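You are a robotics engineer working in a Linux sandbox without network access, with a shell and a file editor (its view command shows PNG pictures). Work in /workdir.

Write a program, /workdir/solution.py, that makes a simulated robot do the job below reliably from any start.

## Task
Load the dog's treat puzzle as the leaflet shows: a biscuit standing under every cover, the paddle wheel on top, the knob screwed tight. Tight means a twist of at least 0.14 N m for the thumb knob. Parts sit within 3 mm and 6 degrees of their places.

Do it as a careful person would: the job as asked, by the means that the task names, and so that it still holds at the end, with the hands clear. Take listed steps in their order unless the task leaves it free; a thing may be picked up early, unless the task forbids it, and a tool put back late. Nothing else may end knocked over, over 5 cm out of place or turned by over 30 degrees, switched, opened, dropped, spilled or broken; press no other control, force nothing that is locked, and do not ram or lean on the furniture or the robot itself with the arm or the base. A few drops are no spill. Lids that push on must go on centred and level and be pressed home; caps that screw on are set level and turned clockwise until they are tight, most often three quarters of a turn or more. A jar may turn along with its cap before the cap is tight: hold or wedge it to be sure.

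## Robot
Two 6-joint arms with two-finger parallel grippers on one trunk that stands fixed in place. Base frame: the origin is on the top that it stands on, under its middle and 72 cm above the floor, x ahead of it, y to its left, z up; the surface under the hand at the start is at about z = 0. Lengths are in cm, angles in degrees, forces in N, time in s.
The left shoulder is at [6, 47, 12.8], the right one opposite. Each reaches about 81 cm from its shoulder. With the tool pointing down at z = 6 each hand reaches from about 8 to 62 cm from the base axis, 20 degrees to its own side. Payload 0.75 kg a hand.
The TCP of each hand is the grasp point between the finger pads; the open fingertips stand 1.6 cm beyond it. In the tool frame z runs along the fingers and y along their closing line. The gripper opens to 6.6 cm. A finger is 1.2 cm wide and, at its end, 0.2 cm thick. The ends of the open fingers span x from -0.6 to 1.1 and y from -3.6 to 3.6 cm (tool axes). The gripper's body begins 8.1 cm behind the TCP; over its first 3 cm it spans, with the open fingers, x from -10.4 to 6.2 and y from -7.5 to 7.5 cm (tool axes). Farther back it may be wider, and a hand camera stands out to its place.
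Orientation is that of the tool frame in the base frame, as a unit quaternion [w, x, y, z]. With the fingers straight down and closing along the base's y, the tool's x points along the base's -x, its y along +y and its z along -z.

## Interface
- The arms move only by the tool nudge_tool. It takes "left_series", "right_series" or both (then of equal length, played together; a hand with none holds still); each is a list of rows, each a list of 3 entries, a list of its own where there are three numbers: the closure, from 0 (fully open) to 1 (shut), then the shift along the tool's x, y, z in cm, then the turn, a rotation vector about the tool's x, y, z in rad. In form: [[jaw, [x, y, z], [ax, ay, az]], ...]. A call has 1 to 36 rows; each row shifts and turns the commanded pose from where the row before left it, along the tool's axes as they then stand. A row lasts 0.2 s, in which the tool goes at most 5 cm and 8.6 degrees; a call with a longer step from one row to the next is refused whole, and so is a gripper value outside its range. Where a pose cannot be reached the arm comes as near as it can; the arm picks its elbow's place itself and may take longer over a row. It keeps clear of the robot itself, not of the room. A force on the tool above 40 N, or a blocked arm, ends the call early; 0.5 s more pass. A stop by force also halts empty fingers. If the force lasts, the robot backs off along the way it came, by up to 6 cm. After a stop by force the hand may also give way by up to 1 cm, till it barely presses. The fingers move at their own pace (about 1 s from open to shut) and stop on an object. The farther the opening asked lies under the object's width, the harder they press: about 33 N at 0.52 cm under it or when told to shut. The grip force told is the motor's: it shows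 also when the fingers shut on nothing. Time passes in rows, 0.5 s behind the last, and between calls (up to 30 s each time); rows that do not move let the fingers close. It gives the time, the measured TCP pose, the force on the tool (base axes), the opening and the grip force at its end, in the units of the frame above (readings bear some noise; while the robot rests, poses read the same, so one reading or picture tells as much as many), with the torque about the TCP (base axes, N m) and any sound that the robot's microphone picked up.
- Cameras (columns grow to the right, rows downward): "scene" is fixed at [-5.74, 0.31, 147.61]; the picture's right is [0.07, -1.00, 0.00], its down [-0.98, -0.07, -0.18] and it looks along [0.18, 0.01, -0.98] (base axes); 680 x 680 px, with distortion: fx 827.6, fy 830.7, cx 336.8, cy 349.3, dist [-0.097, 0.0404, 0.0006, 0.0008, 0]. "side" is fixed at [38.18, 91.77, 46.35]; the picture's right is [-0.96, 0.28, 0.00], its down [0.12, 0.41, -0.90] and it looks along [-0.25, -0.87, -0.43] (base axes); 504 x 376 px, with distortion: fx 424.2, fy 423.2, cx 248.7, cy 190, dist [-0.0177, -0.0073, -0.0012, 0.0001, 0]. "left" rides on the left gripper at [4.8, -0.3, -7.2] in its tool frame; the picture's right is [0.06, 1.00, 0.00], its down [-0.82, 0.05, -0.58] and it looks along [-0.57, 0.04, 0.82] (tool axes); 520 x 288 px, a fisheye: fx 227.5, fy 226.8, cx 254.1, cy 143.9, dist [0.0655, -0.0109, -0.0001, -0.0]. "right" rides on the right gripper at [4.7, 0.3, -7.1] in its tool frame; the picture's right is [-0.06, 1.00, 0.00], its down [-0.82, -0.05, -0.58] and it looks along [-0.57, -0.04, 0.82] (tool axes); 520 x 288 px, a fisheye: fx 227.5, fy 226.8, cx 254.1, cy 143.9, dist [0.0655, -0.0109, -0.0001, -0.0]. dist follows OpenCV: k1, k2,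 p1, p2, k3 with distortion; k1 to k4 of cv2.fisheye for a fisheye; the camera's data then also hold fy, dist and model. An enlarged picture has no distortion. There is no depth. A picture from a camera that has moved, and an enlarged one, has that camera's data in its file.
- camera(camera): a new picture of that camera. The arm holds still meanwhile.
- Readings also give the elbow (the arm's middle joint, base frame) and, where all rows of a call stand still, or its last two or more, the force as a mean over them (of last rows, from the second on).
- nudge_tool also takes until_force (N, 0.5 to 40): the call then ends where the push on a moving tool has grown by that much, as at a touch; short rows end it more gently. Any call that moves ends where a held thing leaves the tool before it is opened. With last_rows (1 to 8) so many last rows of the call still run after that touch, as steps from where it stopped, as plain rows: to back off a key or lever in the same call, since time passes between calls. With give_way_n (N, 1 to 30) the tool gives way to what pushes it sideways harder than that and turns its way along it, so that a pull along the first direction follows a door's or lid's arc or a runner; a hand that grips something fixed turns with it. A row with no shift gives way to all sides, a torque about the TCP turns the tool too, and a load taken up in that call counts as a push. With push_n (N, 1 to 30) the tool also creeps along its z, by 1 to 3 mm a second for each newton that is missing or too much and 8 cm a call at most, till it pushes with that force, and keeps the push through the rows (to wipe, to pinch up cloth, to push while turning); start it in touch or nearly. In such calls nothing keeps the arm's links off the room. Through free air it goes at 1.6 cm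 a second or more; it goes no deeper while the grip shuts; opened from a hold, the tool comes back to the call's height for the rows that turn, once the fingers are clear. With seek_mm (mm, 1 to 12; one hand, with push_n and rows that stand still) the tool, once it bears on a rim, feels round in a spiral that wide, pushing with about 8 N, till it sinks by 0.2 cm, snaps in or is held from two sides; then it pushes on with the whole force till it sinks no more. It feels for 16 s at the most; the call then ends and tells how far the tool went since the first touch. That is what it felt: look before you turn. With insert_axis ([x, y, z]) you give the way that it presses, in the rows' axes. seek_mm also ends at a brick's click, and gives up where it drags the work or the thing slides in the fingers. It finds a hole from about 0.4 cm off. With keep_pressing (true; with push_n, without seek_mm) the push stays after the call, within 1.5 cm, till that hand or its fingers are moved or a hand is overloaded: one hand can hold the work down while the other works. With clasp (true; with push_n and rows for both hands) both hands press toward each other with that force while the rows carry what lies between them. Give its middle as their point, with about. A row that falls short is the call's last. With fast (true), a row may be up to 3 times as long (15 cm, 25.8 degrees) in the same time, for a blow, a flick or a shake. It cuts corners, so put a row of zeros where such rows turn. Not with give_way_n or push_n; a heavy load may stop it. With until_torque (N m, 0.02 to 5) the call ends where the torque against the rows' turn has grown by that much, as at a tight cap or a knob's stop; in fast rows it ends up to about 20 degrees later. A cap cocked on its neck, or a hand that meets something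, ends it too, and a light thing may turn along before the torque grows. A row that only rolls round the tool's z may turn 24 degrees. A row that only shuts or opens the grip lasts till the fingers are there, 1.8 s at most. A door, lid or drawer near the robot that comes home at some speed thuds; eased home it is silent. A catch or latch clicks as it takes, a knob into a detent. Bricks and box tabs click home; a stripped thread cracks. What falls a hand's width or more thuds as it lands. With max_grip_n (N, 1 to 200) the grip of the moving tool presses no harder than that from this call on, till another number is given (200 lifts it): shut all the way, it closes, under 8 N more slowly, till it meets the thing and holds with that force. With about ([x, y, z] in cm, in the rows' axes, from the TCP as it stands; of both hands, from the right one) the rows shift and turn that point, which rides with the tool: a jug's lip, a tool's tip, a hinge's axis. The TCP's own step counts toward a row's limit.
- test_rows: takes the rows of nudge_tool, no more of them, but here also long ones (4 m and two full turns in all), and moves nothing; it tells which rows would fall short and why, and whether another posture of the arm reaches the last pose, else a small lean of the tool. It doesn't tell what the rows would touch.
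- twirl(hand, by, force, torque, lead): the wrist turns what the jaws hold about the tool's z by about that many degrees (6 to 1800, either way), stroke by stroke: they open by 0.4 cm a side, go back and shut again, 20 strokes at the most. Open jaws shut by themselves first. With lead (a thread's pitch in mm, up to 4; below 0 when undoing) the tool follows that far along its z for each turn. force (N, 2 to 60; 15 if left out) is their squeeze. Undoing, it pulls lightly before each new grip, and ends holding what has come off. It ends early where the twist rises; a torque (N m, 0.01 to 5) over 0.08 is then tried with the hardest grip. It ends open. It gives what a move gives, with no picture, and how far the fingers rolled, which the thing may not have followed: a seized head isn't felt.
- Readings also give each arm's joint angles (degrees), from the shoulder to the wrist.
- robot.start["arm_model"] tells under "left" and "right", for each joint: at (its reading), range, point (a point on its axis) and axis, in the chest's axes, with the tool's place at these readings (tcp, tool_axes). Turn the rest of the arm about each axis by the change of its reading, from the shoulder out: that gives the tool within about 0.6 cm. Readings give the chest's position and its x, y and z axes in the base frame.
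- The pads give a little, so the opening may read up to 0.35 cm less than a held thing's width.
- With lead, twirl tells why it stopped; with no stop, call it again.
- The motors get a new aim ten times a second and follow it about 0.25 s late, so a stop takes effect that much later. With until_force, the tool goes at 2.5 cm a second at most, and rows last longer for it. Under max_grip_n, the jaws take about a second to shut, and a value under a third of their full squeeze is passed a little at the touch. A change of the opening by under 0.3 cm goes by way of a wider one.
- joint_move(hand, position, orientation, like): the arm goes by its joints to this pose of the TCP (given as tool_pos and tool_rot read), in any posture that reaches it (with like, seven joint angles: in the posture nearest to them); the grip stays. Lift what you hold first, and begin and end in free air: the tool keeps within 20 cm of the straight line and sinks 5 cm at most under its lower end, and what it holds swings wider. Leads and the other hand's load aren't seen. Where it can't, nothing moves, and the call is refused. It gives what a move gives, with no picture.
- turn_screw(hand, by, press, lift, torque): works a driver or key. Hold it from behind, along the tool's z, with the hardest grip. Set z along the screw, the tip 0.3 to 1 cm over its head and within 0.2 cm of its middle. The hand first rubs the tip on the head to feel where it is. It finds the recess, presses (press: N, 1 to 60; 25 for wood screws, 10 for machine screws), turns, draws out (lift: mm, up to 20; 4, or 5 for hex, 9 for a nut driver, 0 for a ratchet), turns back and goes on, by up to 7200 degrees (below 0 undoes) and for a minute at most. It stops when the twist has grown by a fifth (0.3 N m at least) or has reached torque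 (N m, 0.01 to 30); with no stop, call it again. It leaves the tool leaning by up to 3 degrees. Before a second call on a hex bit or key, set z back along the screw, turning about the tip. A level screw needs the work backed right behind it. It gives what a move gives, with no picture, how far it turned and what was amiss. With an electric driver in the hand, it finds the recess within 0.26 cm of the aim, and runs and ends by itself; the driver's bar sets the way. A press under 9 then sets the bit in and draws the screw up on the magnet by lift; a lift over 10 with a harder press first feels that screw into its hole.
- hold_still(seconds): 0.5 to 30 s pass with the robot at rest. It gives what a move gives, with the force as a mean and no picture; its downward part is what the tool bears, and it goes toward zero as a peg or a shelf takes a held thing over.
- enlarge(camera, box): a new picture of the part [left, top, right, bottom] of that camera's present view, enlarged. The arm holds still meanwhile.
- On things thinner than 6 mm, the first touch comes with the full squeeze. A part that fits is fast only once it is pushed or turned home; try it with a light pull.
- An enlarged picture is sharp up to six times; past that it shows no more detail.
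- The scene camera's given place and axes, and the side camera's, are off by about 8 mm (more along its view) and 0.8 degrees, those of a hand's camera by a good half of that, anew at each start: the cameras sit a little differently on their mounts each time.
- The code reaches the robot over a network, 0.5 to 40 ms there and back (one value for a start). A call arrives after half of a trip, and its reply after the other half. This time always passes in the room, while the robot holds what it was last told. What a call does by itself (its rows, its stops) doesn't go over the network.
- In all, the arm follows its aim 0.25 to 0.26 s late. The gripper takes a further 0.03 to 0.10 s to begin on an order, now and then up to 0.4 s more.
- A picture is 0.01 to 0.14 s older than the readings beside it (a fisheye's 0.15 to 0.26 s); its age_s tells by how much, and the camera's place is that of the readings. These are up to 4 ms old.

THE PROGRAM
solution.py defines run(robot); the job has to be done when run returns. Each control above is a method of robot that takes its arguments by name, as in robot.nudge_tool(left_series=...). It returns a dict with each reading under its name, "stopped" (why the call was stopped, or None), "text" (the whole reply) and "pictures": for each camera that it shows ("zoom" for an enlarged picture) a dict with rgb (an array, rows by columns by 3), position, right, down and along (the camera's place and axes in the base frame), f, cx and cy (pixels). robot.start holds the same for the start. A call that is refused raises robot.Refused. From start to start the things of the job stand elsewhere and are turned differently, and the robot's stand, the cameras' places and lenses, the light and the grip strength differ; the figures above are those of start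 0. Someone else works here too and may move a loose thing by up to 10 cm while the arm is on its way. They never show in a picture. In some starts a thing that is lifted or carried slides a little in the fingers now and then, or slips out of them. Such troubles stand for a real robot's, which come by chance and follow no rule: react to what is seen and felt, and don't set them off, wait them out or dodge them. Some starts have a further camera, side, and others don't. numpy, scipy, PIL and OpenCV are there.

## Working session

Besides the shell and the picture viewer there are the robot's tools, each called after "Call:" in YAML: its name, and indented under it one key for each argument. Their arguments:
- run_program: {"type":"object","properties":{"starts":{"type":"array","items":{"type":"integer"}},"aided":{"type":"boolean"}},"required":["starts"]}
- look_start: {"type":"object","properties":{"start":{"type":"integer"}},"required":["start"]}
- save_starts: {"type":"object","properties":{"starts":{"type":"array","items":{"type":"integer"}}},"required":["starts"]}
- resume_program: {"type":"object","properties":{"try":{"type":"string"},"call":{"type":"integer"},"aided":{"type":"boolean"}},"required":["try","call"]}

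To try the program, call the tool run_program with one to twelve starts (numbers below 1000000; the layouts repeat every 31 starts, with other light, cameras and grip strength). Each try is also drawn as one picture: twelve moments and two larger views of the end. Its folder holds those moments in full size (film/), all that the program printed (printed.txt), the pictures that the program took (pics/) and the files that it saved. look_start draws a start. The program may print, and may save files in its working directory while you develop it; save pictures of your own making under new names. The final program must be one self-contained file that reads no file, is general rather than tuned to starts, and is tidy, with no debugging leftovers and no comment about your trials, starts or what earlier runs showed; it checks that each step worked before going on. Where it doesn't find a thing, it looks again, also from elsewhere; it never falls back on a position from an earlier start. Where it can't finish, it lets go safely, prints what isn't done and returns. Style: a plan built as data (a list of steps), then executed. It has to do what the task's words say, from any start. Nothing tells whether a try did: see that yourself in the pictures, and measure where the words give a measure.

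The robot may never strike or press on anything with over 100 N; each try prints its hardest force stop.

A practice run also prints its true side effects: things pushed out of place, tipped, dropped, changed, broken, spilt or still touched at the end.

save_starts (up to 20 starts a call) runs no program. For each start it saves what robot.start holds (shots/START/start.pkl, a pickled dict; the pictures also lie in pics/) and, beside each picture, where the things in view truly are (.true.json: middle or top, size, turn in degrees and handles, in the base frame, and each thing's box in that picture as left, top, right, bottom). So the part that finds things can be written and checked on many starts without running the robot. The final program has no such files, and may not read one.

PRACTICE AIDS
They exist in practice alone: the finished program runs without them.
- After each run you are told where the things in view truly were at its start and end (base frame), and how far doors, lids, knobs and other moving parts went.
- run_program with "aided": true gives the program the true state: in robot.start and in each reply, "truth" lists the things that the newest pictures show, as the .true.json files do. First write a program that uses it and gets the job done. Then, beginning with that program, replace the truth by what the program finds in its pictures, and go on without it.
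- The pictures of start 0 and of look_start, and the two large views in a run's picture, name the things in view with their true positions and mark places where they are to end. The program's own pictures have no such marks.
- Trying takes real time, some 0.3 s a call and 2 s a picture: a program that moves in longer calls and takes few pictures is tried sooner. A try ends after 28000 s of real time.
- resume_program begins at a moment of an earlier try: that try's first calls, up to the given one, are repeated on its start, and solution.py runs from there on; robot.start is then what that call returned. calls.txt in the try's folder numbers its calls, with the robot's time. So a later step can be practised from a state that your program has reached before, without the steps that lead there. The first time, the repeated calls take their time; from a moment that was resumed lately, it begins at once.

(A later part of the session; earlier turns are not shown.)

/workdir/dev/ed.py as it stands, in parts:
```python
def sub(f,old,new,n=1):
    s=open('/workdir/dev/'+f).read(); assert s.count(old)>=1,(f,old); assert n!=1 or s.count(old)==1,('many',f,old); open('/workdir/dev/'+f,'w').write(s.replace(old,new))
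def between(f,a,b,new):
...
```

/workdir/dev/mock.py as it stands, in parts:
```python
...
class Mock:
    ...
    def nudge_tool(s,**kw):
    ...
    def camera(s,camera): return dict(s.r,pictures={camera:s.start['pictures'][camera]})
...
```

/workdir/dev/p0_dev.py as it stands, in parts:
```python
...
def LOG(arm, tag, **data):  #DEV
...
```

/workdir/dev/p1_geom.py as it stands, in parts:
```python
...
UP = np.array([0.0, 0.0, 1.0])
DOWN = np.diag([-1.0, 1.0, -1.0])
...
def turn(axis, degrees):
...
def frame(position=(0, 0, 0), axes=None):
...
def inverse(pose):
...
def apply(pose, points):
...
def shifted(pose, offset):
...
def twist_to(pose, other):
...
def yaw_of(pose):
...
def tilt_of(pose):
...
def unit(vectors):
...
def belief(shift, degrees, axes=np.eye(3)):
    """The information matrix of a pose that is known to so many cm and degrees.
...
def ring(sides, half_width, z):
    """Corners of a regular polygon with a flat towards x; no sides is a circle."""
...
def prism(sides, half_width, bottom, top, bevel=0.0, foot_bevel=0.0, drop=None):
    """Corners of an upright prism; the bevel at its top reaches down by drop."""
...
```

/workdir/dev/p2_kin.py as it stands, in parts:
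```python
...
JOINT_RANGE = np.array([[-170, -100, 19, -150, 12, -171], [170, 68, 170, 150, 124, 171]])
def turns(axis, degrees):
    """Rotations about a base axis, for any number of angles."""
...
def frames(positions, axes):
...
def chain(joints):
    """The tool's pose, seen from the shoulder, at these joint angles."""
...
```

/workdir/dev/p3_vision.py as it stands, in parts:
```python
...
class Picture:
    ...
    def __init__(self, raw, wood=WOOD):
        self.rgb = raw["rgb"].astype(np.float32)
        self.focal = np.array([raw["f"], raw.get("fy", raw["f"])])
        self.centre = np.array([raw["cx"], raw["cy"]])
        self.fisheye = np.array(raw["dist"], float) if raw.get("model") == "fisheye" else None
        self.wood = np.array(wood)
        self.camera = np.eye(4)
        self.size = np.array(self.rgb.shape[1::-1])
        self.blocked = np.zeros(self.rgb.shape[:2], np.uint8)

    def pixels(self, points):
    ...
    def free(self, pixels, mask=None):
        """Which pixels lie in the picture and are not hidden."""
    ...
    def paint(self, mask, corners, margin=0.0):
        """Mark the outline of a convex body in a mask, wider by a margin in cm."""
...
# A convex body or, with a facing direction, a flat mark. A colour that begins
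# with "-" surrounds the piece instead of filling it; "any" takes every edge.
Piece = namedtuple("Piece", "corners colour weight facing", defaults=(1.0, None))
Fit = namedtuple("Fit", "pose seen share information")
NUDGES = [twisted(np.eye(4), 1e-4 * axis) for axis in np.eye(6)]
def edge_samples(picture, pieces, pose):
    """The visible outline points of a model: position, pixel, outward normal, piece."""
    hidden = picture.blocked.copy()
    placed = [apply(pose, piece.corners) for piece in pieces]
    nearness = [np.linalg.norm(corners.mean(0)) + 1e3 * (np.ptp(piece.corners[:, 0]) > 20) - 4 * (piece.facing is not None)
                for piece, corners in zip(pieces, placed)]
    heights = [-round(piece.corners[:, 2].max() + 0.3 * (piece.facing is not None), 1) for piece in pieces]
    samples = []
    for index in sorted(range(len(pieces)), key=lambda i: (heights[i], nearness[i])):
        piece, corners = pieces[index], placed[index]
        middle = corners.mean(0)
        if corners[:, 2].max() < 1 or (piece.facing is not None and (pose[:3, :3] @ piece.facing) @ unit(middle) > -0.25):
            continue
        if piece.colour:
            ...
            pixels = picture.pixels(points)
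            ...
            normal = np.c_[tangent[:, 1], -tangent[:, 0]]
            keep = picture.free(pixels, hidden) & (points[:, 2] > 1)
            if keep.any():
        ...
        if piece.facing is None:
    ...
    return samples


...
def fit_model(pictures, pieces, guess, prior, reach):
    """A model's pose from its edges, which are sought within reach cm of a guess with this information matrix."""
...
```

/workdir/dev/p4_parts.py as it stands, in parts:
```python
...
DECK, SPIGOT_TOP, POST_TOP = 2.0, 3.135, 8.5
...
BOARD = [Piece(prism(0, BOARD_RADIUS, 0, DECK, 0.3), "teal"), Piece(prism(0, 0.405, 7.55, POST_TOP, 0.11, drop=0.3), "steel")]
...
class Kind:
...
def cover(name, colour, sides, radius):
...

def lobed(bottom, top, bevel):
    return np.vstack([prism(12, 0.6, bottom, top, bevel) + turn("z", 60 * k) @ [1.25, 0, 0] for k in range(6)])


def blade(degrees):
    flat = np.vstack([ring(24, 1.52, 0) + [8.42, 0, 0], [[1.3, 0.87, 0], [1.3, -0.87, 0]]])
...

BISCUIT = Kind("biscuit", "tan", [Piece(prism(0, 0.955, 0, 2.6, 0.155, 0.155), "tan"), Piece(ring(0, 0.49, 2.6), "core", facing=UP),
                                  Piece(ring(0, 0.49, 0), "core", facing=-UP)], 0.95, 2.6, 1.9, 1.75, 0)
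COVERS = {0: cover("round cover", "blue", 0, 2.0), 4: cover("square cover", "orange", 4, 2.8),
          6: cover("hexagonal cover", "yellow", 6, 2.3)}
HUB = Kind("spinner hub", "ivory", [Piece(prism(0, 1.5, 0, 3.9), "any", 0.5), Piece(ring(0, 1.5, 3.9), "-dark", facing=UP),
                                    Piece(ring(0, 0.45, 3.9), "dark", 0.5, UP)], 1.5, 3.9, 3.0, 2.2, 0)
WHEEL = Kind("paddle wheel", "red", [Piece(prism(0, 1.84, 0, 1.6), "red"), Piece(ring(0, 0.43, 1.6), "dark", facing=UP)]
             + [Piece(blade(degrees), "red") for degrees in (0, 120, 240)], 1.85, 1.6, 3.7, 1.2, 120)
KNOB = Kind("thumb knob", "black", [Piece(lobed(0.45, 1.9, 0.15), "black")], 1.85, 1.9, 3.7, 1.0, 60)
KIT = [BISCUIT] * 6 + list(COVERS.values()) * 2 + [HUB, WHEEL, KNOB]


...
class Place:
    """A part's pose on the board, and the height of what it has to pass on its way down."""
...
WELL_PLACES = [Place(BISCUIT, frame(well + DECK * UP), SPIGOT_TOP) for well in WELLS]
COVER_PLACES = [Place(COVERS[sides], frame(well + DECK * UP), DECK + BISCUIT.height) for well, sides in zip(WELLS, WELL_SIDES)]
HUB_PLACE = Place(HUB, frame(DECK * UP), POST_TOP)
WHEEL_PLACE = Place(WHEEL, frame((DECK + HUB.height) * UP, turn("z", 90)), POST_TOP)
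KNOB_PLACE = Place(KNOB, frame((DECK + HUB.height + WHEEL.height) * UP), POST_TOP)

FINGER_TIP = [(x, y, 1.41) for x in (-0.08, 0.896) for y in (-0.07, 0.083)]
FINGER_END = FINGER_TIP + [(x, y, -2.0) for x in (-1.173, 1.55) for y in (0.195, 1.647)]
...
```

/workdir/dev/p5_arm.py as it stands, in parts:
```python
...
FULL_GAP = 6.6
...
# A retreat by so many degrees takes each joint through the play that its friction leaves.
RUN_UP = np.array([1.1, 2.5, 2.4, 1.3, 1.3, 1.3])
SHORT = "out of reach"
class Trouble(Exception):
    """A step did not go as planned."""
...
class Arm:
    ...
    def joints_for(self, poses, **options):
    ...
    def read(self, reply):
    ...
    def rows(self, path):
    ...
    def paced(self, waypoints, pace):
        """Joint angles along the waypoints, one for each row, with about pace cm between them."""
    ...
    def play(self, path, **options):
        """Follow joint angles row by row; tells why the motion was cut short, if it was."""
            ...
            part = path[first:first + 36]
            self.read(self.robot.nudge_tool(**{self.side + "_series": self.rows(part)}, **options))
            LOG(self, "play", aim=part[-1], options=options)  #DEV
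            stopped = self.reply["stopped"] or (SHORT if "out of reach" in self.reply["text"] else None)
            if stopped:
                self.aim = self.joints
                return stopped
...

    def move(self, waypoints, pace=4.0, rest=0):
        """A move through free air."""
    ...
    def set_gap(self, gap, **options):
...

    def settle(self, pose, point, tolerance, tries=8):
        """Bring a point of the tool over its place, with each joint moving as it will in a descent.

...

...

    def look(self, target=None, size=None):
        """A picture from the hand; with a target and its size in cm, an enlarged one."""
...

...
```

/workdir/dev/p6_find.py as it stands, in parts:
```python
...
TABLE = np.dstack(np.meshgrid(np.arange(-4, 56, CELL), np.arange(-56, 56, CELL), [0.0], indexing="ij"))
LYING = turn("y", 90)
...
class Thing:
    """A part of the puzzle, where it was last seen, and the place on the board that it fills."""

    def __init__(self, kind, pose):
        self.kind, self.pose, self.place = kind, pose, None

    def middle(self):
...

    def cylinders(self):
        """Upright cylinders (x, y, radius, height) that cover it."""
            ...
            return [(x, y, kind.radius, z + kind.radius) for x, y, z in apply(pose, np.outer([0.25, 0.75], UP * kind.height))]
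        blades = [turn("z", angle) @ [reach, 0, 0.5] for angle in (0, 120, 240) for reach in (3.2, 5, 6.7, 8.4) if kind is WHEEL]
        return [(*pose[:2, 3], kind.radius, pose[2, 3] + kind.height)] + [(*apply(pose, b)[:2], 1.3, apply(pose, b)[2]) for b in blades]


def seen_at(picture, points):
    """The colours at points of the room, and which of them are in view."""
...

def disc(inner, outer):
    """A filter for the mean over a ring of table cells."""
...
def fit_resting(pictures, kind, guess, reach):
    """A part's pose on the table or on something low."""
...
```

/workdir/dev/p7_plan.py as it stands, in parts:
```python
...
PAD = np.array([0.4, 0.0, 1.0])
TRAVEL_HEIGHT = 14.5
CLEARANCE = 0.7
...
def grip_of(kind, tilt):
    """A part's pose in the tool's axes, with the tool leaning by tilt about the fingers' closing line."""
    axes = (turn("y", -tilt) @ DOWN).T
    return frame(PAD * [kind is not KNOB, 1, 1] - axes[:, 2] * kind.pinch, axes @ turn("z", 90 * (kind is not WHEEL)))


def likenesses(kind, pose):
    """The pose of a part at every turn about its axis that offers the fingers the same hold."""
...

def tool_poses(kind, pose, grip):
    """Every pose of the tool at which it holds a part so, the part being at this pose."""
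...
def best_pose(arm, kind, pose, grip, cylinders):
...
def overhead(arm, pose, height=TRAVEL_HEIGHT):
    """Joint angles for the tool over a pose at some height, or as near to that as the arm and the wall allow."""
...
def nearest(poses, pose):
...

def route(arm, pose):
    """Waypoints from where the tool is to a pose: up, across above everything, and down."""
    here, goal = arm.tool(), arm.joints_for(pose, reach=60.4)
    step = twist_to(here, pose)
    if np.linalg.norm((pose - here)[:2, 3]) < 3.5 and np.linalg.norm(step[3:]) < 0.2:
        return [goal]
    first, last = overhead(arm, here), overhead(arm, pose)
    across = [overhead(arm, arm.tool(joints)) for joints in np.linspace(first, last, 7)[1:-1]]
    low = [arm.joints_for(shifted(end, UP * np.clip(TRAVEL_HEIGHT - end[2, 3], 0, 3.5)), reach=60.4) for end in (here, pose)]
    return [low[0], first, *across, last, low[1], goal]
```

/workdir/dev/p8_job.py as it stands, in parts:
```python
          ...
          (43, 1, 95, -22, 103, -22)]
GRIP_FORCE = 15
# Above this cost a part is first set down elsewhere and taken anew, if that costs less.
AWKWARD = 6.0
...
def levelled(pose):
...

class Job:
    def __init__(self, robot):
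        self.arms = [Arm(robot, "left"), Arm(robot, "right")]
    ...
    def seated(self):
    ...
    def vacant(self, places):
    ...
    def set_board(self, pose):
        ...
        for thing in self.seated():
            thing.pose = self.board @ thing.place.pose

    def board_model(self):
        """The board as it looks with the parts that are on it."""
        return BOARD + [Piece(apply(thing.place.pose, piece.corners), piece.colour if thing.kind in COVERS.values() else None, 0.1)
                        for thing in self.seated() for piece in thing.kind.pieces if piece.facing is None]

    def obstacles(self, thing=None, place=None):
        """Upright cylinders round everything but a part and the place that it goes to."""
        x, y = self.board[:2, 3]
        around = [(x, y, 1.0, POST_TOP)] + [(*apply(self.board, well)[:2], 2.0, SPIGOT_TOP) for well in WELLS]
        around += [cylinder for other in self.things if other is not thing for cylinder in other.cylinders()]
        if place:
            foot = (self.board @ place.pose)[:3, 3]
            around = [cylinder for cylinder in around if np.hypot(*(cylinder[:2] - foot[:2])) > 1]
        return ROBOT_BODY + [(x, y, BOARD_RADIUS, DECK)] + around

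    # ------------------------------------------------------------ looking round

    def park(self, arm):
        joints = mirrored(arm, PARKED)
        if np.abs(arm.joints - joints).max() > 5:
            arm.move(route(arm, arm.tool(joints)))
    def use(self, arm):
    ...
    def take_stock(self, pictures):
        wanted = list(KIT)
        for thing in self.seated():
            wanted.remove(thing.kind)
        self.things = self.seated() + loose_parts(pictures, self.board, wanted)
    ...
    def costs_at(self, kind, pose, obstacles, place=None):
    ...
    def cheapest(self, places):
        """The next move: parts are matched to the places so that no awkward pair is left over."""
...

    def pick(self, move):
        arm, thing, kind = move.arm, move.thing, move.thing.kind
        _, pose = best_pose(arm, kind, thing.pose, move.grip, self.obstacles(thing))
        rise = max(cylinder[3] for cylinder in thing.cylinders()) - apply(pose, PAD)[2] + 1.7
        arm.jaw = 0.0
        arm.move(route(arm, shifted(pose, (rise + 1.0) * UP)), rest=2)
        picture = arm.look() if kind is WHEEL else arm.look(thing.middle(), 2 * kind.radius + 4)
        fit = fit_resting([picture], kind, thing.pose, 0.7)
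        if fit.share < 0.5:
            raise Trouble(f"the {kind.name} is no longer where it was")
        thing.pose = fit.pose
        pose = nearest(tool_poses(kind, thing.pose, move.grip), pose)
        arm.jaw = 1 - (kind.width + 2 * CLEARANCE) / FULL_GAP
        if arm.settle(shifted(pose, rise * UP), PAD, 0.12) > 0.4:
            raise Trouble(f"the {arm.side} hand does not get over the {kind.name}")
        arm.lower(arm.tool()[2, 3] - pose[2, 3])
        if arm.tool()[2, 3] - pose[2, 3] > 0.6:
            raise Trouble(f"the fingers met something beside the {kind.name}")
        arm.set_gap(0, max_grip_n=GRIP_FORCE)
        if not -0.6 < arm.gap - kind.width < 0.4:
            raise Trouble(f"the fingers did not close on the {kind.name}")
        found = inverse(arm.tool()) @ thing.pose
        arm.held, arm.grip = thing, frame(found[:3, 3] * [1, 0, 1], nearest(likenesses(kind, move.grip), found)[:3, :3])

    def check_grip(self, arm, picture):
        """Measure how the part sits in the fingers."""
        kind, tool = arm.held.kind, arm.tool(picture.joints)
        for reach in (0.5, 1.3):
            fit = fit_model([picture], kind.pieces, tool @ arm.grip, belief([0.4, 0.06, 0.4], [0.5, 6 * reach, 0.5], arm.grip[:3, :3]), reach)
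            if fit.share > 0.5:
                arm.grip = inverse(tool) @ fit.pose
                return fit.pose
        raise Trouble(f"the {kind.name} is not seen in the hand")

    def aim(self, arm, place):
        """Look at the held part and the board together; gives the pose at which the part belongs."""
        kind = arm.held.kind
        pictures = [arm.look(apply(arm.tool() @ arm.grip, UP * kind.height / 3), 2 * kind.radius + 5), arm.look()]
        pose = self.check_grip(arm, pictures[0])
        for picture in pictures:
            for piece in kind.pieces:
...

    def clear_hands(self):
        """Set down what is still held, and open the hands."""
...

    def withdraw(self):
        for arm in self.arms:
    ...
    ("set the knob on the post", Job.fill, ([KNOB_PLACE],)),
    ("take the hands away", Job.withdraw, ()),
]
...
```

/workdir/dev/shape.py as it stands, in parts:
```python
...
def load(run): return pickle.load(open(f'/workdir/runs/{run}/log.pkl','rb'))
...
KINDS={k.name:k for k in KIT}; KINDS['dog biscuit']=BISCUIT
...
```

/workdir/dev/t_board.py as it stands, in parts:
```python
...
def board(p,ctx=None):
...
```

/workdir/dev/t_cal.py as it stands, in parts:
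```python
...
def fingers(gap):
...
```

```bash
cd /workdir/dev; cp -r /workdir/dev /workdir/dev_bak1; cat > /tmp/e1.py <<'EOF'
import sys; sys.path.insert(0,'/workdir/dev')
from ed import *
# ---- vision: a floor under which outlines are hidden
sub('p3_vision.py','''        self.blocked = np.zeros(self.rgb.shape[:2], np.uint8)
''','''        self.blocked = np.zeros(self.rgb.shape[:2], np.uint8)
''')
sub('p3_vision.py','''# with "-" surrounds the piece instead of filling it; "any" takes every edge.
Piece = namedtuple("Piece", "corners colour weight facing", defaults=(1.0, None))''',
'''# with "-" surrounds the piece instead of filling it; "any" takes every edge.
# What lies under the floor, a height in the room, is sunk in a hole.
Piece = namedtuple("Piece", "corners colour weight facing floor", defaults=(1.0, None, -np.inf))''')
sub('p3_vision.py','''keep = picture.free(pixels, hidden) & (points[:, 2] > 1)''','''keep = picture.free(pixels, hidden) & (points[:, 2] > 1) & (apply(picture.camera, points)[:, 2] > piece.floor)''')
# ---- parts
sub('p4_parts.py','''def lobed(bottom, top, bevel):
    return np.vstack([prism(12, 0.6, bottom, top, bevel) + turn("z", 60 * k) @ [1.25, 0, 0] for k in range(6)])


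''','')
between('p4_parts.py','BISCUIT = Kind(','KIT = ','''BISCUIT = Kind("biscuit", "tan", [Piece(prism(0, 0.955, 0, 2.6, 0.155, 0.155), "tan"), Piece(ring(0, 0.49, 2.6), "core", facing=UP),
                                  Piece(ring(0, 0.49, 0), "core", facing=-UP)], 0.95, 2.6, 1.9, 2.0, 0)
COVERS = {0: cover("round cover", "blue", 0, 2.0), 4: cover("square cover", "orange", 4, 2.8),
          6: cover("hexagonal cover", "yellow", 6, 2.3)}
HUB = Kind("spinner hub", "ivory", [Piece(prism(0, 1.497, 0, 3.9, 0.05, 0.07), "any"), Piece(ring(0, 1.496, 3.86), "any", facing=UP),
                                    Piece(ring(0, 0.442, 3.79), "dark", facing=UP)], 1.5, 3.9, 3.0, 2.2, 0)
WHEEL = Kind("paddle wheel", "red", [Piece(prism(0, 1.84, 0, 1.6), "red"), Piece(ring(0, 0.43, 1.6), "dark", facing=UP)]
             + [Piece(blade(degrees), "red") for degrees in (90, 210, 330)], 1.85, 1.6, 3.7, 1.2, 120)
LOBES = np.vstack([prism(12, 0.58, 0.3, 1.9, 0.3) + turn("z", 30 + 60 * k) @ [1.29, 0, 0] for k in range(6)])
KNOB = Kind("thumb knob", "black", [Piece(LOBES, "black")], 1.87, 1.9, 3.4, 1.1, 60)
''')
between('p4_parts.py','WHEEL_PLACE =','FINGER_TIP =','''WHEEL_PLACE = Place(WHEEL, frame((DECK + HUB.height) * UP), POST_TOP)
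# The knob is set on the tip of the post; screwed tight, it lies on the wheel.
KNOB_PLACE = Place(KNOB, frame((POST_TOP - 0.45) * UP), POST_TOP)
KNOB_HOME = DECK + HUB.height + WHEEL.height

''')
sub('p6_find.py','for angle in (0, 120, 240) for reach','for angle in (90, 210, 330) for reach')
sub('p6_find.py','''    """A part of the puzzle, where it was last seen, and the place on the board that it fills."""

    def __init__(self, kind, pose):
        self.kind, self.pose, self.place = kind, pose, None
''','''    """A part of the puzzle and where it was last seen; if it fills a place, also its seat: its pose on the board."""

    def __init__(self, kind, pose):
        self.kind, self.pose = kind, pose
        self.place = self.seat = None
''')
# ---- arm
sub('p5_arm.py','RUN_UP = np.array([1.1, 2.5, 2.4, 1.3, 1.3, 1.3])','RUN_UP = np.array([1.1, 3.4, 2.4, 1.3, 1.3, 1.3])')
sub('p5_arm.py','''            self.read(self.robot.nudge_tool(**{self.side + "_series": self.rows(part)}, **options))
''','''            try:
                self.read(self.robot.nudge_tool(**{self.side + "_series": self.rows(part)}, **options))
            except self.robot.Refused as refusal:
                return str(refusal)
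''')
between('p5_arm.py','    def settle(','    def look(','''    def descent(self, pose, depths):
        """Joint angles that take the fingertips straight down from a pose.

        The shoulder has the most play, so it never turns back: the other joints make up for that."""
        path = self.joints_for(np.array([shifted(pose, -depth * UP) for depth in np.r_[0, depths]]))
        tips = self.tool(path[0] + np.vstack([np.zeros(6), 0.01 * np.eye(6)])) @ frame(2.5 * UP)
        jacobian = np.array([twist_to(tips[0], tip) * [1, 1, 1, 3, 3, 3] for tip in tips[1:]]).T
        makeup = np.linalg.lstsq(np.delete(jacobian, 1, 1), -jacobian[:, 1], rcond=None)[0]
        return (path + np.outer(np.maximum.accumulate(path[:, 1]) - path[:, 1], np.insert(makeup, 1, 1)))[1:]

    def settle(self, pose, point, tolerance, tries=8):
        """Bring a point of the tool over its place, with each joint moving as it will in a descent.

        Friction then holds the same lag on the way down. Tells the remaining sideways error."""
        goal = self.joints_for(pose)
        sense = np.where(self.descent(pose, [1.0])[0] - goal < -0.03, -1, 1)
        sense[1:3] = 1
        which = (sense > 0).astype(int), np.arange(6)
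        for attempt in range(tries):
            end = goal + self.lead[which]
            back = end - sense * RUN_UP
            stopped = self.play(np.vstack([self.paced([back], 3.0), np.linspace(back, end, 5)]))
            if stopped:
                raise Trouble(f"the {self.side} arm's move was cut short ({stopped})")
            self.lead[which] = np.clip(self.lead[which] + (goal - self.joints) * (0.5 if attempt else 0.9), -4, 4)
            miss = apply(self.tool(), point) - apply(pose, point)
            LOG(self, "settle", miss=miss)  #DEV
            if np.hypot(*miss[:2]) < tolerance * (1 + 0.12 * attempt) and abs(miss[2]) < 0.3:
                break
        return np.hypot(*miss[:2])

    def lower(self, height, first=2.5):
        """Go straight down to a height, stage by stage while nothing is in the way; tells how far above it the tool stays."""
        start, lead = self.tool(), self.aim - self.joints
        total, done = start[2, 3] - height, 0.0
        for depth in np.r_[np.arange(first, total - 0.3, 2.0), total]:
            stopped = self.play(self.descent(start, np.linspace(done, depth, int(abs(depth - done) / 0.4) + 2)[1:]) + lead)
            if stopped or self.tool()[2, 3] - (start[2, 3] - depth) > 0.6:
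                break
            done = depth
        return self.tool()[2, 3] - height

    def lift(self, rise):
        start, lead = self.tool(), self.aim - self.joints
        poses = np.array([shifted(start, step * UP) for step in np.linspace(0, rise, int(rise / 0.7) + 2)[1:]])
        self.play(self.joints_for(poses, reach=60.4) + lead)

    def roll(self, degrees, **options):
        """Turn the tool about its own axis, clockwise as seen from behind; tells the twist that the wrist then bears."""
        steps = np.linspace(0, degrees, int(abs(degrees) / 8.1) + 2)[1:]
        self.play(self.aim + np.outer(steps, np.eye(6)[5]), **options)
        return -np.dot(self.reply[self.side + "_moment"], chain(self.joints)[:3, 2])

''')
# ---- plan
sub('p7_plan.py','TRAVEL_HEIGHT = 14.5','TRAVEL_HEIGHT = 15.0')
sub('p7_plan.py','axes @ turn("z", 90 * (kind is not WHEEL)))','axes @ turn("z", 90))')
between('p7_plan.py','def likenesses(','def tool_poses(','''def end_for_end(kind, pose):
    return pose @ frame(UP * kind.height, DOWN)


def likenesses(kind, pose):
    """The pose of a part at every turn that offers the fingers the same hold."""
    poses = pose @ frames(np.zeros(3), turns("z", np.arange(0, 360, {0: 15, 120: 60}.get(kind.period, kind.period))))
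    return np.vstack([poses, end_for_end(kind, poses)]) if kind in (BISCUIT, HUB) and tilt_of(pose) > 45 else poses


''')
between('p7_plan.py','def route(',None,'''def route(arm, pose):
    """Waypoints from where the tool is to a pose: up, across above everything, and down.

    Shoulder and elbow arrive from above, where friction keeps them from sagging."""
    here, goal = arm.tool(), arm.joints_for(pose, reach=60.4)
    before = np.maximum(goal - RUN_UP * [0, 1, 1, 0, 0, 0], JOINT_RANGE[0])
    if np.linalg.norm((pose - here)[:2, 3]) < 3.5 and np.linalg.norm(twist_to(here, pose)[3:]) < 0.2:
        return [before, goal]
    first, last = overhead(arm, here), overhead(arm, pose)
    across = [overhead(arm, arm.tool(joints)) for joints in np.linspace(first, last, 7)[1:-1]]
    low = [arm.joints_for(shifted(end, UP * np.clip(TRAVEL_HEIGHT - end[2, 3], 0, 3.5)), reach=60.4) for end in (here, pose)]
    low[1][1:3] = np.minimum(low[1], before)[1:3]
    return [low[0], first, *across, last, low[1], goal]
''')
# ---- job
sub('p8_job.py','''GRIP_FORCE = 15
''','''GRIP_FORCE, TURNING_FORCE = 15, 25
# The hand sinks by this much while its fingers shut.
SAG = 0.15
# The wrist's roll to either side while it screws, and the twist beyond its friction that counts as safely tight.
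STROKE, TIGHT = 150, 0.24
''')
sub('p8_job.py','thing.pose = self.board @ thing.place.pose','thing.pose = self.board @ thing.seat')
between('p8_job.py','    def board_model(','    def obstacles(','''    def board_model(self):
        """The board as it looks with the parts that are on it."""
        return BOARD + [Piece(apply(thing.seat, piece.corners), piece.colour if thing.kind in COVERS.values() else None, 0.1)
                        for thing in self.seated() for piece in thing.kind.pieces if piece.facing is None]

    def fit_seated(self, thing, pictures, slack=0.3):
        """A part's pose on the board, where its neighbours may hide it; it has about that much room to the sides."""
        others = [Piece(apply(inverse(thing.pose) @ other.pose, piece.corners), None)
                  for other in self.seated() if other is not thing for piece in other.kind.pieces if piece.facing is None]
        turning = 10 if thing.kind.period else 0.1
        return fit_model(pictures, showing(thing.kind) + others, thing.pose, belief([slack, slack, 0.4], [1, 1, turning]), 0.5)

    def sits_well(self, thing, pictures):
        fit = self.fit_seated(thing, pictures)
        error = twist_to(nearest(likenesses(thing.kind, self.board @ thing.place.pose), fit.pose), fit.pose)
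        LOG(None, "note", name=thing.kind.name, share=fit.share, seen=fit.seen, error=error * [1, 1, 1, 57, 57, 57])  #DEV
        height = 0 if thing.kind is KNOB else error[2]
        return fit.share > 0.45 and np.hypot(*error[:2]) < 0.5 and height < 0.45

''')
sub('p8_job.py','''class Job:
''','''def showing(kind):
    """What shows of a part in its place: a biscuit's foot is sunk in its well."""
    return [piece._replace(floor=SPIGOT_TOP + 0.1) for piece in kind.pieces] if kind is BISCUIT else kind.pieces


def tips_height(pose):
    return apply(pose, FINGER_TIP)[:, 2].min()


class Job:
''')
between('p8_job.py','    def pick(','    def clear_hands(','''    def pick(self, move):
        arm, thing, kind = move.arm, move.thing, move.thing.kind
        _, pose = best_pose(arm, kind, thing.pose, move.grip, self.obstacles(thing))
        rise = max(cylinder[3] for cylinder in thing.cylinders()) - tips_height(pose) + 1.2
        arm.jaw = 0.0
        arm.move(route(arm, shifted(pose, (rise + 1.0) * UP)), rest=2)
        picture = arm.look() if kind is WHEEL else arm.look(thing.middle(), 2 * kind.radius + 4)
        fit = fit_resting([picture], kind, thing.pose, 0.7)
        if fit.share < 0.5:
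            raise Trouble(f"the {kind.name} is no longer where it was")
        thing.pose = fit.pose
        pose = nearest(tool_poses(kind, thing.pose, move.grip), pose)
        self.grasp(arm, kind, pose, rise, GRIP_FORCE)
        found = inverse(arm.tool()) @ thing.pose
        if found[:3, 2] @ move.grip[:3, 2] < 0:
            found = end_for_end(kind, found)
        arm.held, arm.grip = thing, frame(found[:3, 3] * [1, 0, 1], nearest(likenesses(kind, move.grip), found)[:3, :3])

    def grasp(self, arm, kind, pose, rise, force, tolerance=0.12):
        """Come down on a pose from that far above it and shut the fingers."""
        arm.jaw = 1 - (kind.width + 2 * CLEARANCE) / FULL_GAP
        if arm.settle(shifted(pose, rise * UP), PAD, tolerance) > 0.4:
            arm.shunned.append(arm.joints_for(pose))
            raise Trouble(f"the {arm.side} hand does not get over the {kind.name}")
        if arm.lower(pose[2, 3] + SAG, rise - 0.6) > 0.6:
            arm.lift(rise)
            arm.shunned.append(arm.joints_for(pose))
            raise Trouble(f"the fingers met something beside the {kind.name}")
        arm.set_gap(0, max_grip_n=force)
        if not -0.6 < arm.gap - kind.width < 0.45:
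            raise Trouble(f"the fingers did not close on the {kind.name}")

    def check_grip(self, arm, picture, pieces=None):
        """Measure how the part sits in the fingers."""
        kind, tool = arm.held.kind, arm.tool(picture.joints)
        for reach in (0.5, 1.3):
            prior = belief([0.4, 0.06, 0.4], [0.5, 6 * reach, 0.5], arm.grip[:3, :3])
            fit = fit_model([picture], pieces or kind.pieces, tool @ arm.grip, prior, reach)
            if fit.share > 0.5:
                arm.grip = inverse(tool) @ fit.pose
                return fit.pose
        raise Trouble(f"the {kind.name} is not seen in the hand")

    def check_board(self, pictures):
        fit = fit_model(pictures, self.board_model(), self.board, belief([0.5, 0.5, 0.15], [0.25, 0.25, 2]), 0.6)
        if fit.share < 0.5:
            raise Trouble("the board is no longer where it was")
        self.set_board(fit.pose)
        return fit.pose

    def aim(self, arm, place):
        """Look at the held part and the board together; gives the pose at which the part belongs."""
        kind = arm.held.kind
        pictures = [arm.look(apply(arm.tool() @ arm.grip, UP * kind.height / 3), 2 * kind.radius + 5), arm.look()]
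        pose = self.check_grip(arm, pictures[0])
        for picture in pictures:
            for piece in kind.pieces:
                picture.paint(picture.blocked, apply(inverse(picture.camera) @ pose, piece.corners), 0.1)
        return self.check_board(pictures) @ place.pose

    def insert(self, arm, place):
        """Lower the held part into its place."""
        kind = arm.held.kind
        _, pose = best_pose(arm, kind, self.board @ place.pose, arm.grip, self.obstacles(arm.held, place))
        rise = place.threshold - place.pose[2, 3] + 0.8
        # The post's tip shows only beside a part that is held over it.
        aside = -2.6 * unit(pose[:3, 0] * [1, 1, 0]) * (place.threshold == POST_TOP)
        for _ in range(4):
            arm.move(route(arm, shifted(pose, (rise + 0.4) * UP + aside)), rest=2)
            target = self.aim(arm, place)
            pose = nearest(tool_poses(kind, target, arm.grip), pose)
            if arm.settle(shifted(pose, rise * UP), arm.grip[:3, 3], 0.05) > 0.3:
                arm.shunned.append(arm.joints_for(pose))
                raise Trouble(f"the {arm.side} hand does not get over the place of the {kind.name}")
            # The fingertips stay out of the wells; a part drops the last bit by itself.
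            spare = max(0.05, SPIGOT_TOP + 0.35 - tips_height(pose)) if kind is BISCUIT else 0.05
            arm.lower(pose[2, 3] + spare, first=1.9)
            seen = self.check_grip(arm, arm.look(apply(target, UP * kind.height / 2), 2 * kind.radius + 4), showing(kind))
            LOG(arm, "inserted", name=kind.name, target=target, seen=seen, grip=arm.grip, goal=pose)  #DEV
            error = (seen - target)[:3, 3]
            if error[2] < 0.5 + spare and np.hypot(*error[:2]) < 0.5:
                return
            arm.lift(pose[2, 3] + rise - arm.tool()[2, 3] + 0.5)
        raise Trouble(f"the {kind.name} does not go into its place")

    def release(self, arm):
        """Open the fingers and, once they are truly open, draw them off."""
        gap = min(arm.gap + 2 * CLEARANCE + 0.4, FULL_GAP)
        arm.held = None
        arm.set_gap(gap)
        for _ in range(3):
            if arm.gap < gap - 0.6:
                arm.set_gap(gap)
            if arm.gap < gap - 0.6:
                arm.lift(0.4)
        arm.lift(3.5)

    def set_down(self, arm, spot):
        """Stand the held part on the table."""
        thing = arm.held
        _, pose = best_pose(arm, thing.kind, spot, arm.grip, self.obstacles(thing))
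        arm.move(route(arm, shifted(pose, 2 * UP)), rest=2)
        self.check_grip(arm, arm.look(apply(arm.tool() @ arm.grip, UP * thing.kind.height / 2), 2 * thing.kind.radius + 4))
        pose = nearest(tool_poses(thing.kind, spot, arm.grip), pose)
        arm.settle(shifted(pose, 1.5 * UP), arm.grip[:3, 3], 0.3)
        arm.lower(pose[2, 3] - 0.1)
        thing.pose = levelled(arm.tool() @ arm.grip)
        self.release(arm)

    def carry(self, move):
        _, arm, thing, _, target, place = move
        self.pick(move)
        if place is None:
            return self.set_down(arm, target)
        self.insert(arm, place)
        if place is KNOB_PLACE:
            arm.roll(min(120, STROKE - arm.joints[5]), until_torque=0.15)
        held = inverse(self.board) @ arm.tool() @ arm.grip
        thing.place, thing.seat = place, frame(place.pose[:3, 3], turn("z", yaw_of(held)))
        self.set_board(self.board)
        self.release(arm)
        if not self.sits_well(thing, [arm.look() if place is WHEEL_PLACE else arm.look(thing.middle(), 2 * thing.kind.radius + 4)]):
            raise Trouble(f"the {thing.kind.name} does not sit in its place")

''')
sub('p8_job.py','''    def withdraw(self):''','''    # ------------------------------------------------------------ screwing

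    def check_knob(self, arm, knob):
        """Measure the knob's turn and height on the post."""
        pictures = [arm.look(knob.middle(), 2 * KNOB.radius + 4), arm.look()]
        self.check_board(pictures)
        fit = self.fit_seated(knob, pictures[:1], slack=0.04)
        if fit.share < 0.4:
            raise Trouble("the knob is not seen on the post")
        knob.seat = frame(fit.pose[2, 3] * UP, turn("z", yaw_of(fit.pose) - yaw_of(self.board)))
        self.set_board(self.board)
        LOG(None, "note", knob=fit.pose[:3, 3], share=fit.share, yaw=yaw_of(fit.pose), board=yaw_of(self.board))  #DEV

    def stroke(self, arm, knob):
        """Take the knob with the wrist wound back and turn it as far as the wrist goes; tells whether it became tight."""
        grip = grip_of(KNOB, 0)
        poses = tool_poses(KNOB, knob.pose, grip)
        pose = poses[np.argmin(np.abs(arm.joints_for(poses)[:, 5] + STROKE - 25))]
        arm.move(route(arm, shifted(pose, 3.2 * UP)), rest=2)
        self.check_knob(arm, knob)
        arm.roll(-8)
        friction = max(arm.roll(8), 0.08)
        pose = nearest(tool_poses(KNOB, knob.pose, grip), pose)
        self.grasp(arm, KNOB, shifted(pose, UP * max(0, KNOB_HOME + 0.6 - tips_height(pose))), 2.2, TURNING_FORCE, 0.07)
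        start, twist = arm.tool(), 0.0
        for _ in range(30):
            near = twist > 0.07 or arm.reply["stopped"]
            twist = (arm.roll(3) if near else arm.roll(min(48, STROKE + 5 - arm.joints[5]), until_torque=0.12)) - friction
            LOG(arm, "note", twist=twist, friction=friction, q=arm.joints[5], lag=arm.aim[5] - arm.joints[5], stop=arm.reply["stopped"], z=arm.tool()[2, 3], g=arm.gap)  #DEV
            if twist > TIGHT or arm.joints[5] > STROKE:
                break
        knob.seat = knob.seat @ frame(axes=turn("z", yaw_of(arm.tool()) - yaw_of(start)))
        self.set_board(self.board)
        if twist > 0.07:
            arm.roll(arm.joints[5] - arm.aim[5])
        self.release(arm)
        return twist > TIGHT

    def tighten(self):
        knob = next(thing for thing in self.seated() if thing.kind is KNOB)
        arm = self.arms[np.argmin(self.costs_at(KNOB, knob.pose, self.obstacles(knob, KNOB_PLACE))[:, 0])]
        self.use(arm)
        for _ in range(14):
            if self.stroke(arm, knob):
                self.check_knob(arm, knob)
                if knob.seat[2, 3] < KNOB_HOME + 0.35:
                    return
        raise Trouble("the knob does not draw tight")

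    def withdraw(self):''')
sub('p8_job.py','''    ("take the hands away"''','''    ("screw the knob tight", Job.tighten, ()),
    ("take the hands away"''')
sub('p8_job.py','''        wanted = list(KIT)
        for thing in self.seated():
''','''        for thing in reversed(self.seated()):
            covered = any(np.hypot(*(other.seat - thing.seat)[:2, 3]) < 1 and other.middle()[2] > thing.middle()[2] for other in self.seated())
            if not covered and not self.sits_well(thing, nearest_views(pictures, thing.middle())):
                thing.place = None
        wanted = list(KIT)
        for thing in self.seated():
''')
sub('p6_find.py','''def disc(''','''def nearest_views(pictures, point):
    """The few pictures that show a point from nearest by."""
    showing_it = [picture for picture in pictures if seen_at(picture, point[None])[1][0]]
    return sorted(showing_it, key=lambda picture: np.linalg.norm(picture.camera[:3, 3] - point))[:4]


def disc(''')
EOF
python3 /tmp/e1.py && ./build.sh && cat t_plan.py
```

```text
from shape import *
import json,time
KINDS={k.name:k for k in KIT}; KINDS['dog biscuit']=BISCUIT
class R: pass
def truth(n):
    T={}
    for f in glob.glob(f'/workdir/shots/{n}/pics/*.true.json'):
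        for t in json.load(open(f))['things']: T[(t['name'],tuple(t['centre']))]=t
    return list(T.values())
def thing_of(t):
    k=KINDS[t['name']]; c=np.array(t['centre'])
    if t['tilt']>45: P=frame([*c[:2],0],turn('z',t['yaw']))@frame([-k.height/2,0,k.width/2],LYING)
    elif k is WHEEL: P=frame([*c[:2],0],turn('z',t['yaw']+90))
    else: P=frame([*c[:2],t['foot_top_z'][0]],turn('z',t['yaw']))
    return Thing(k,P)
def world(n):
    r=R(); r.start=pickle.load(open(f'/workdir/shots/{n}/start.pkl','rb')); arms=[Arm(r,s) for s in('left','right')]
    T=truth(n); b=[t for t in T if 'board' in t['name']][0]; B=frame([*b['centre'][:2],0],turn('z',b['yaw']))
    return arms,B,[thing_of(t) for t in T if t['name'] in KINDS]
if __name__=='__main__':
  t0=time.time()
  for n in range(20):
    arms,B,things=world(n); base=ROBOT_BODY+[(*B[:2,3],12.5,1.8),(*B[:2,3],1.2,8.4)]+[(*apply(B,w)[:2],1.9,3) for w in WELLS]; out=[]
    order=[BISCUIT,*COVERS.values(),HUB,WHEEL,KNOB]; stage=lambda k:0 if k is BISCUIT else 1 if 'cover' in k.name else 2+[HUB.name,WHEEL.name,KNOB.name].index(k.name)
    for th in things:
        k=th.kind; cyl=base+[c for o in things if o is not th and stage(o.kind)>=stage(k) for c in outline_cylinders(o)]
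        pc=grip_costs(arms,k,th.pose,cyl)
        if k is BISCUIT: T=[B@frame(w+DECK*UP) for w in WELLS]
        elif 'cover' in k.name: T=[B@frame(w+DECK*UP) for w,s in zip(WELLS,WELL_SIDES) if COVERS[s] is k]
        else: T=[B@frame(UP*{HUB.name:1.8,WHEEL.name:5.7,KNOB.name:7.3}[k.name])]
        res=[]
        for t in T:
            c=pc+grip_costs(arms,k,t,[q for q in base if np.hypot(*(q[:2]-t[:2,3]))>1 or q[2]>5])
            if k is KNOB: c[:,1:]=np.inf
            i=np.unravel_index(c.argmin(),c.shape); res.append('%.1f%s%d'%(c.min(),'LR'[i[0]],TILTS[i[1]]))
        v=[float(r.replace('L',' ').replace('R',' ').split()[0]) for r in res]
        if min(v)>2 or (max(v)>4 and k is not BISCUIT) or tilt_of(th.pose)>45: out.append(f"   {k.name[:6]} {th.pose[:2,3].round(0)} {'lying' if tilt_of(th.pose)>45 else ''} pick {pc.min():.1f} {' '.join(res)}")
    print(n,len(things),B[:2,3]); print('\n'.join(out))
  print(time.time()-t0)
```

```bash
cd /workdir/dev; export OMP_NUM_THREADS=1 OPENBLAS_NUM_THREADS=1; cat > t_plan.py <<'EOF'
from shape import *
import json,time
class R: pass
def truth(n):
    T={}
    for f in glob.glob(f'/workdir/shots/{n}/pics/*.true.json'):
        for t in json.load(open(f))['things']: T[(t['name'],tuple(t['centre']))]=t
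    return list(T.values())
def thing_of(t):
    k=KINDS[t['name']]; c=np.array(t['centre'])
    if t['tilt']>45: P=frame([*c[:2],0],turn('z',t['yaw']+90))@frame([-k.height/2,0,k.width/2],LYING)
    elif k is WHEEL: P=frame([*c[:2],0],turn('z',t['yaw']))
    else: P=frame([*c[:2],t['foot_top_z'][0]],turn('z',t['yaw']))
    return Thing(k,P)
def world(n):
    r=R(); r.start=pickle.load(open(f'/workdir/shots/{n}/start.pkl','rb')); job=Job(r)
    T=truth(n); b=[t for t in T if 'board' in t['name']][0]; job.things=[thing_of(t) for t in T if t['name'] in KINDS]
    job.set_board(frame([*b['centre'][:2],0],turn('z',b['yaw']))); job.bare=np.ones(TABLE.shape[:2],bool)
    return job
if __name__=='__main__':
  t0=time.time()
  for n in map(int,sys.argv[1:]):
    job=world(n); out=[]
    for places in (WELL_PLACES,COVER_PLACES,[HUB_PLACE],[WHEEL_PLACE],[KNOB_PLACE]):
        for _ in range(12):
            if not job.vacant(places): break
            try: m=job.cheapest(job.vacant(places))
            except Trouble as e: out.append('none '+places[0].kind.name); break
            th=m.thing; ly=tilt_of(th.pose)>45
            if m.cost>2.5 or ly or m.place is None: out.append(f"{th.kind.name[:6]}{th.pose[:2,3].round(0)}{'lying' if ly else ''} {m.cost:.1f}{m.arm.side[0]}{np.degrees(np.arctan2(m.grip[0,2],-m.grip[2,2])):.0f}{'' if m.place else ' relay'};")
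            if m.place: th.place=m.place; th.seat=m.place.pose; job.set_board(job.board)
            else: th.pose=m.target
    print(n,len(job.things),*out)
  print(time.time()-t0)
EOF
timeout 550 python3 t_plan.py $(seq 0 19); python3 - <<'EOF'
import sys; sys.path.insert(0,'/workdir/dev')
from shape import *
L=load('011_start0')
for e in L:
    if e['tag']=='found' and tilt_of(e['fit'][0])>45: print(e['fit'][0])
EOF
```

```text
0 15 biscui[23. 37.]lying 2.5l40; thumb [ 44. -32.] 3.8r16 relay;
1 15
2 15 biscui[15. 17.]lying 4.4l-58;
3 15 thumb [ 44. -35.] 3.4r16 relay;
4 15 thumb [ 13. -33.] 3.1r32 relay;
5 15 biscui[28.  9.]lying 4.0l50; biscui[15. 21.]lying 2.6l40;
6 15 biscui[25. 16.]lying 4.5l50; thumb [ 20. -48.] 3.0r24 relay;
7 15 biscui[34. 25.]lying 3.5l50;
8 15 biscui[17. 28.]lying 2.5l40;
9 15
10 15
11 15 thumb [ 45. -26.] 4.2r24 relay;
12 15
13 15
14 15 round [ 21. -53.] 3.7r40; thumb [ 15. -25.] 2.6r8 relay;
15 15 biscui[19. 28.]lying 3.2l-50; thumb [ 13. -31.] 2.9r24 relay;
16 15 biscui[13. 16.]lying 2.7l40; thumb [ 14. -33.] 3.1r32 relay;
17 15 biscui[29. 10.]lying 6.5l-58;
18 15
19 15 biscui[28. 16.]lying 4.1l50;
42.459516525268555
[[-0.    -0.998  0.07  23.326]
 [ 0.     0.07   0.998 37.319]
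 [-1.     0.     0.     0.625]
 [ 0.     0.     0.     1.   ]]
[[ 0.    -0.997  0.073 23.33 ]
 [ 0.     0.073  0.997 37.34 ]
 [-1.    -0.     0.     0.623]
 [ 0.     0.     0.     1.   ]]
[[ 0.    -0.997  0.082 23.242]
 [ 0.     0.082  0.997 37.373]
 [-1.    -0.     0.     0.405]
 [ 0.     0.     0.     1.   ]]
[[ 0.    -0.999  0.034 23.351]
 [ 0.     0.034  0.999 37.346]
 [-1.    -0.     0.     0.567]
 [ 0.     0.     0.     1.   ]]
[[-0.    -0.997  0.08  23.333]
 [ 0.     0.08   0.997 37.313]
 [-1.     0.     0.     0.699]
 [ 0.     0.     0.     1.   ]]
[[ 0.    -0.998  0.064 23.285]
 [ 0.     0.064  0.998 37.357]
 [-1.    -0.     0.     0.478]
 [ 0.     0.     0.     1.   ]]
[[ 0.    -0.996  0.088 23.322]
 [ 0.     0.088  0.996 37.388]
 [-1.     0.     0.     0.647]
 [ 0.     0.     0.     1.   ]]
```

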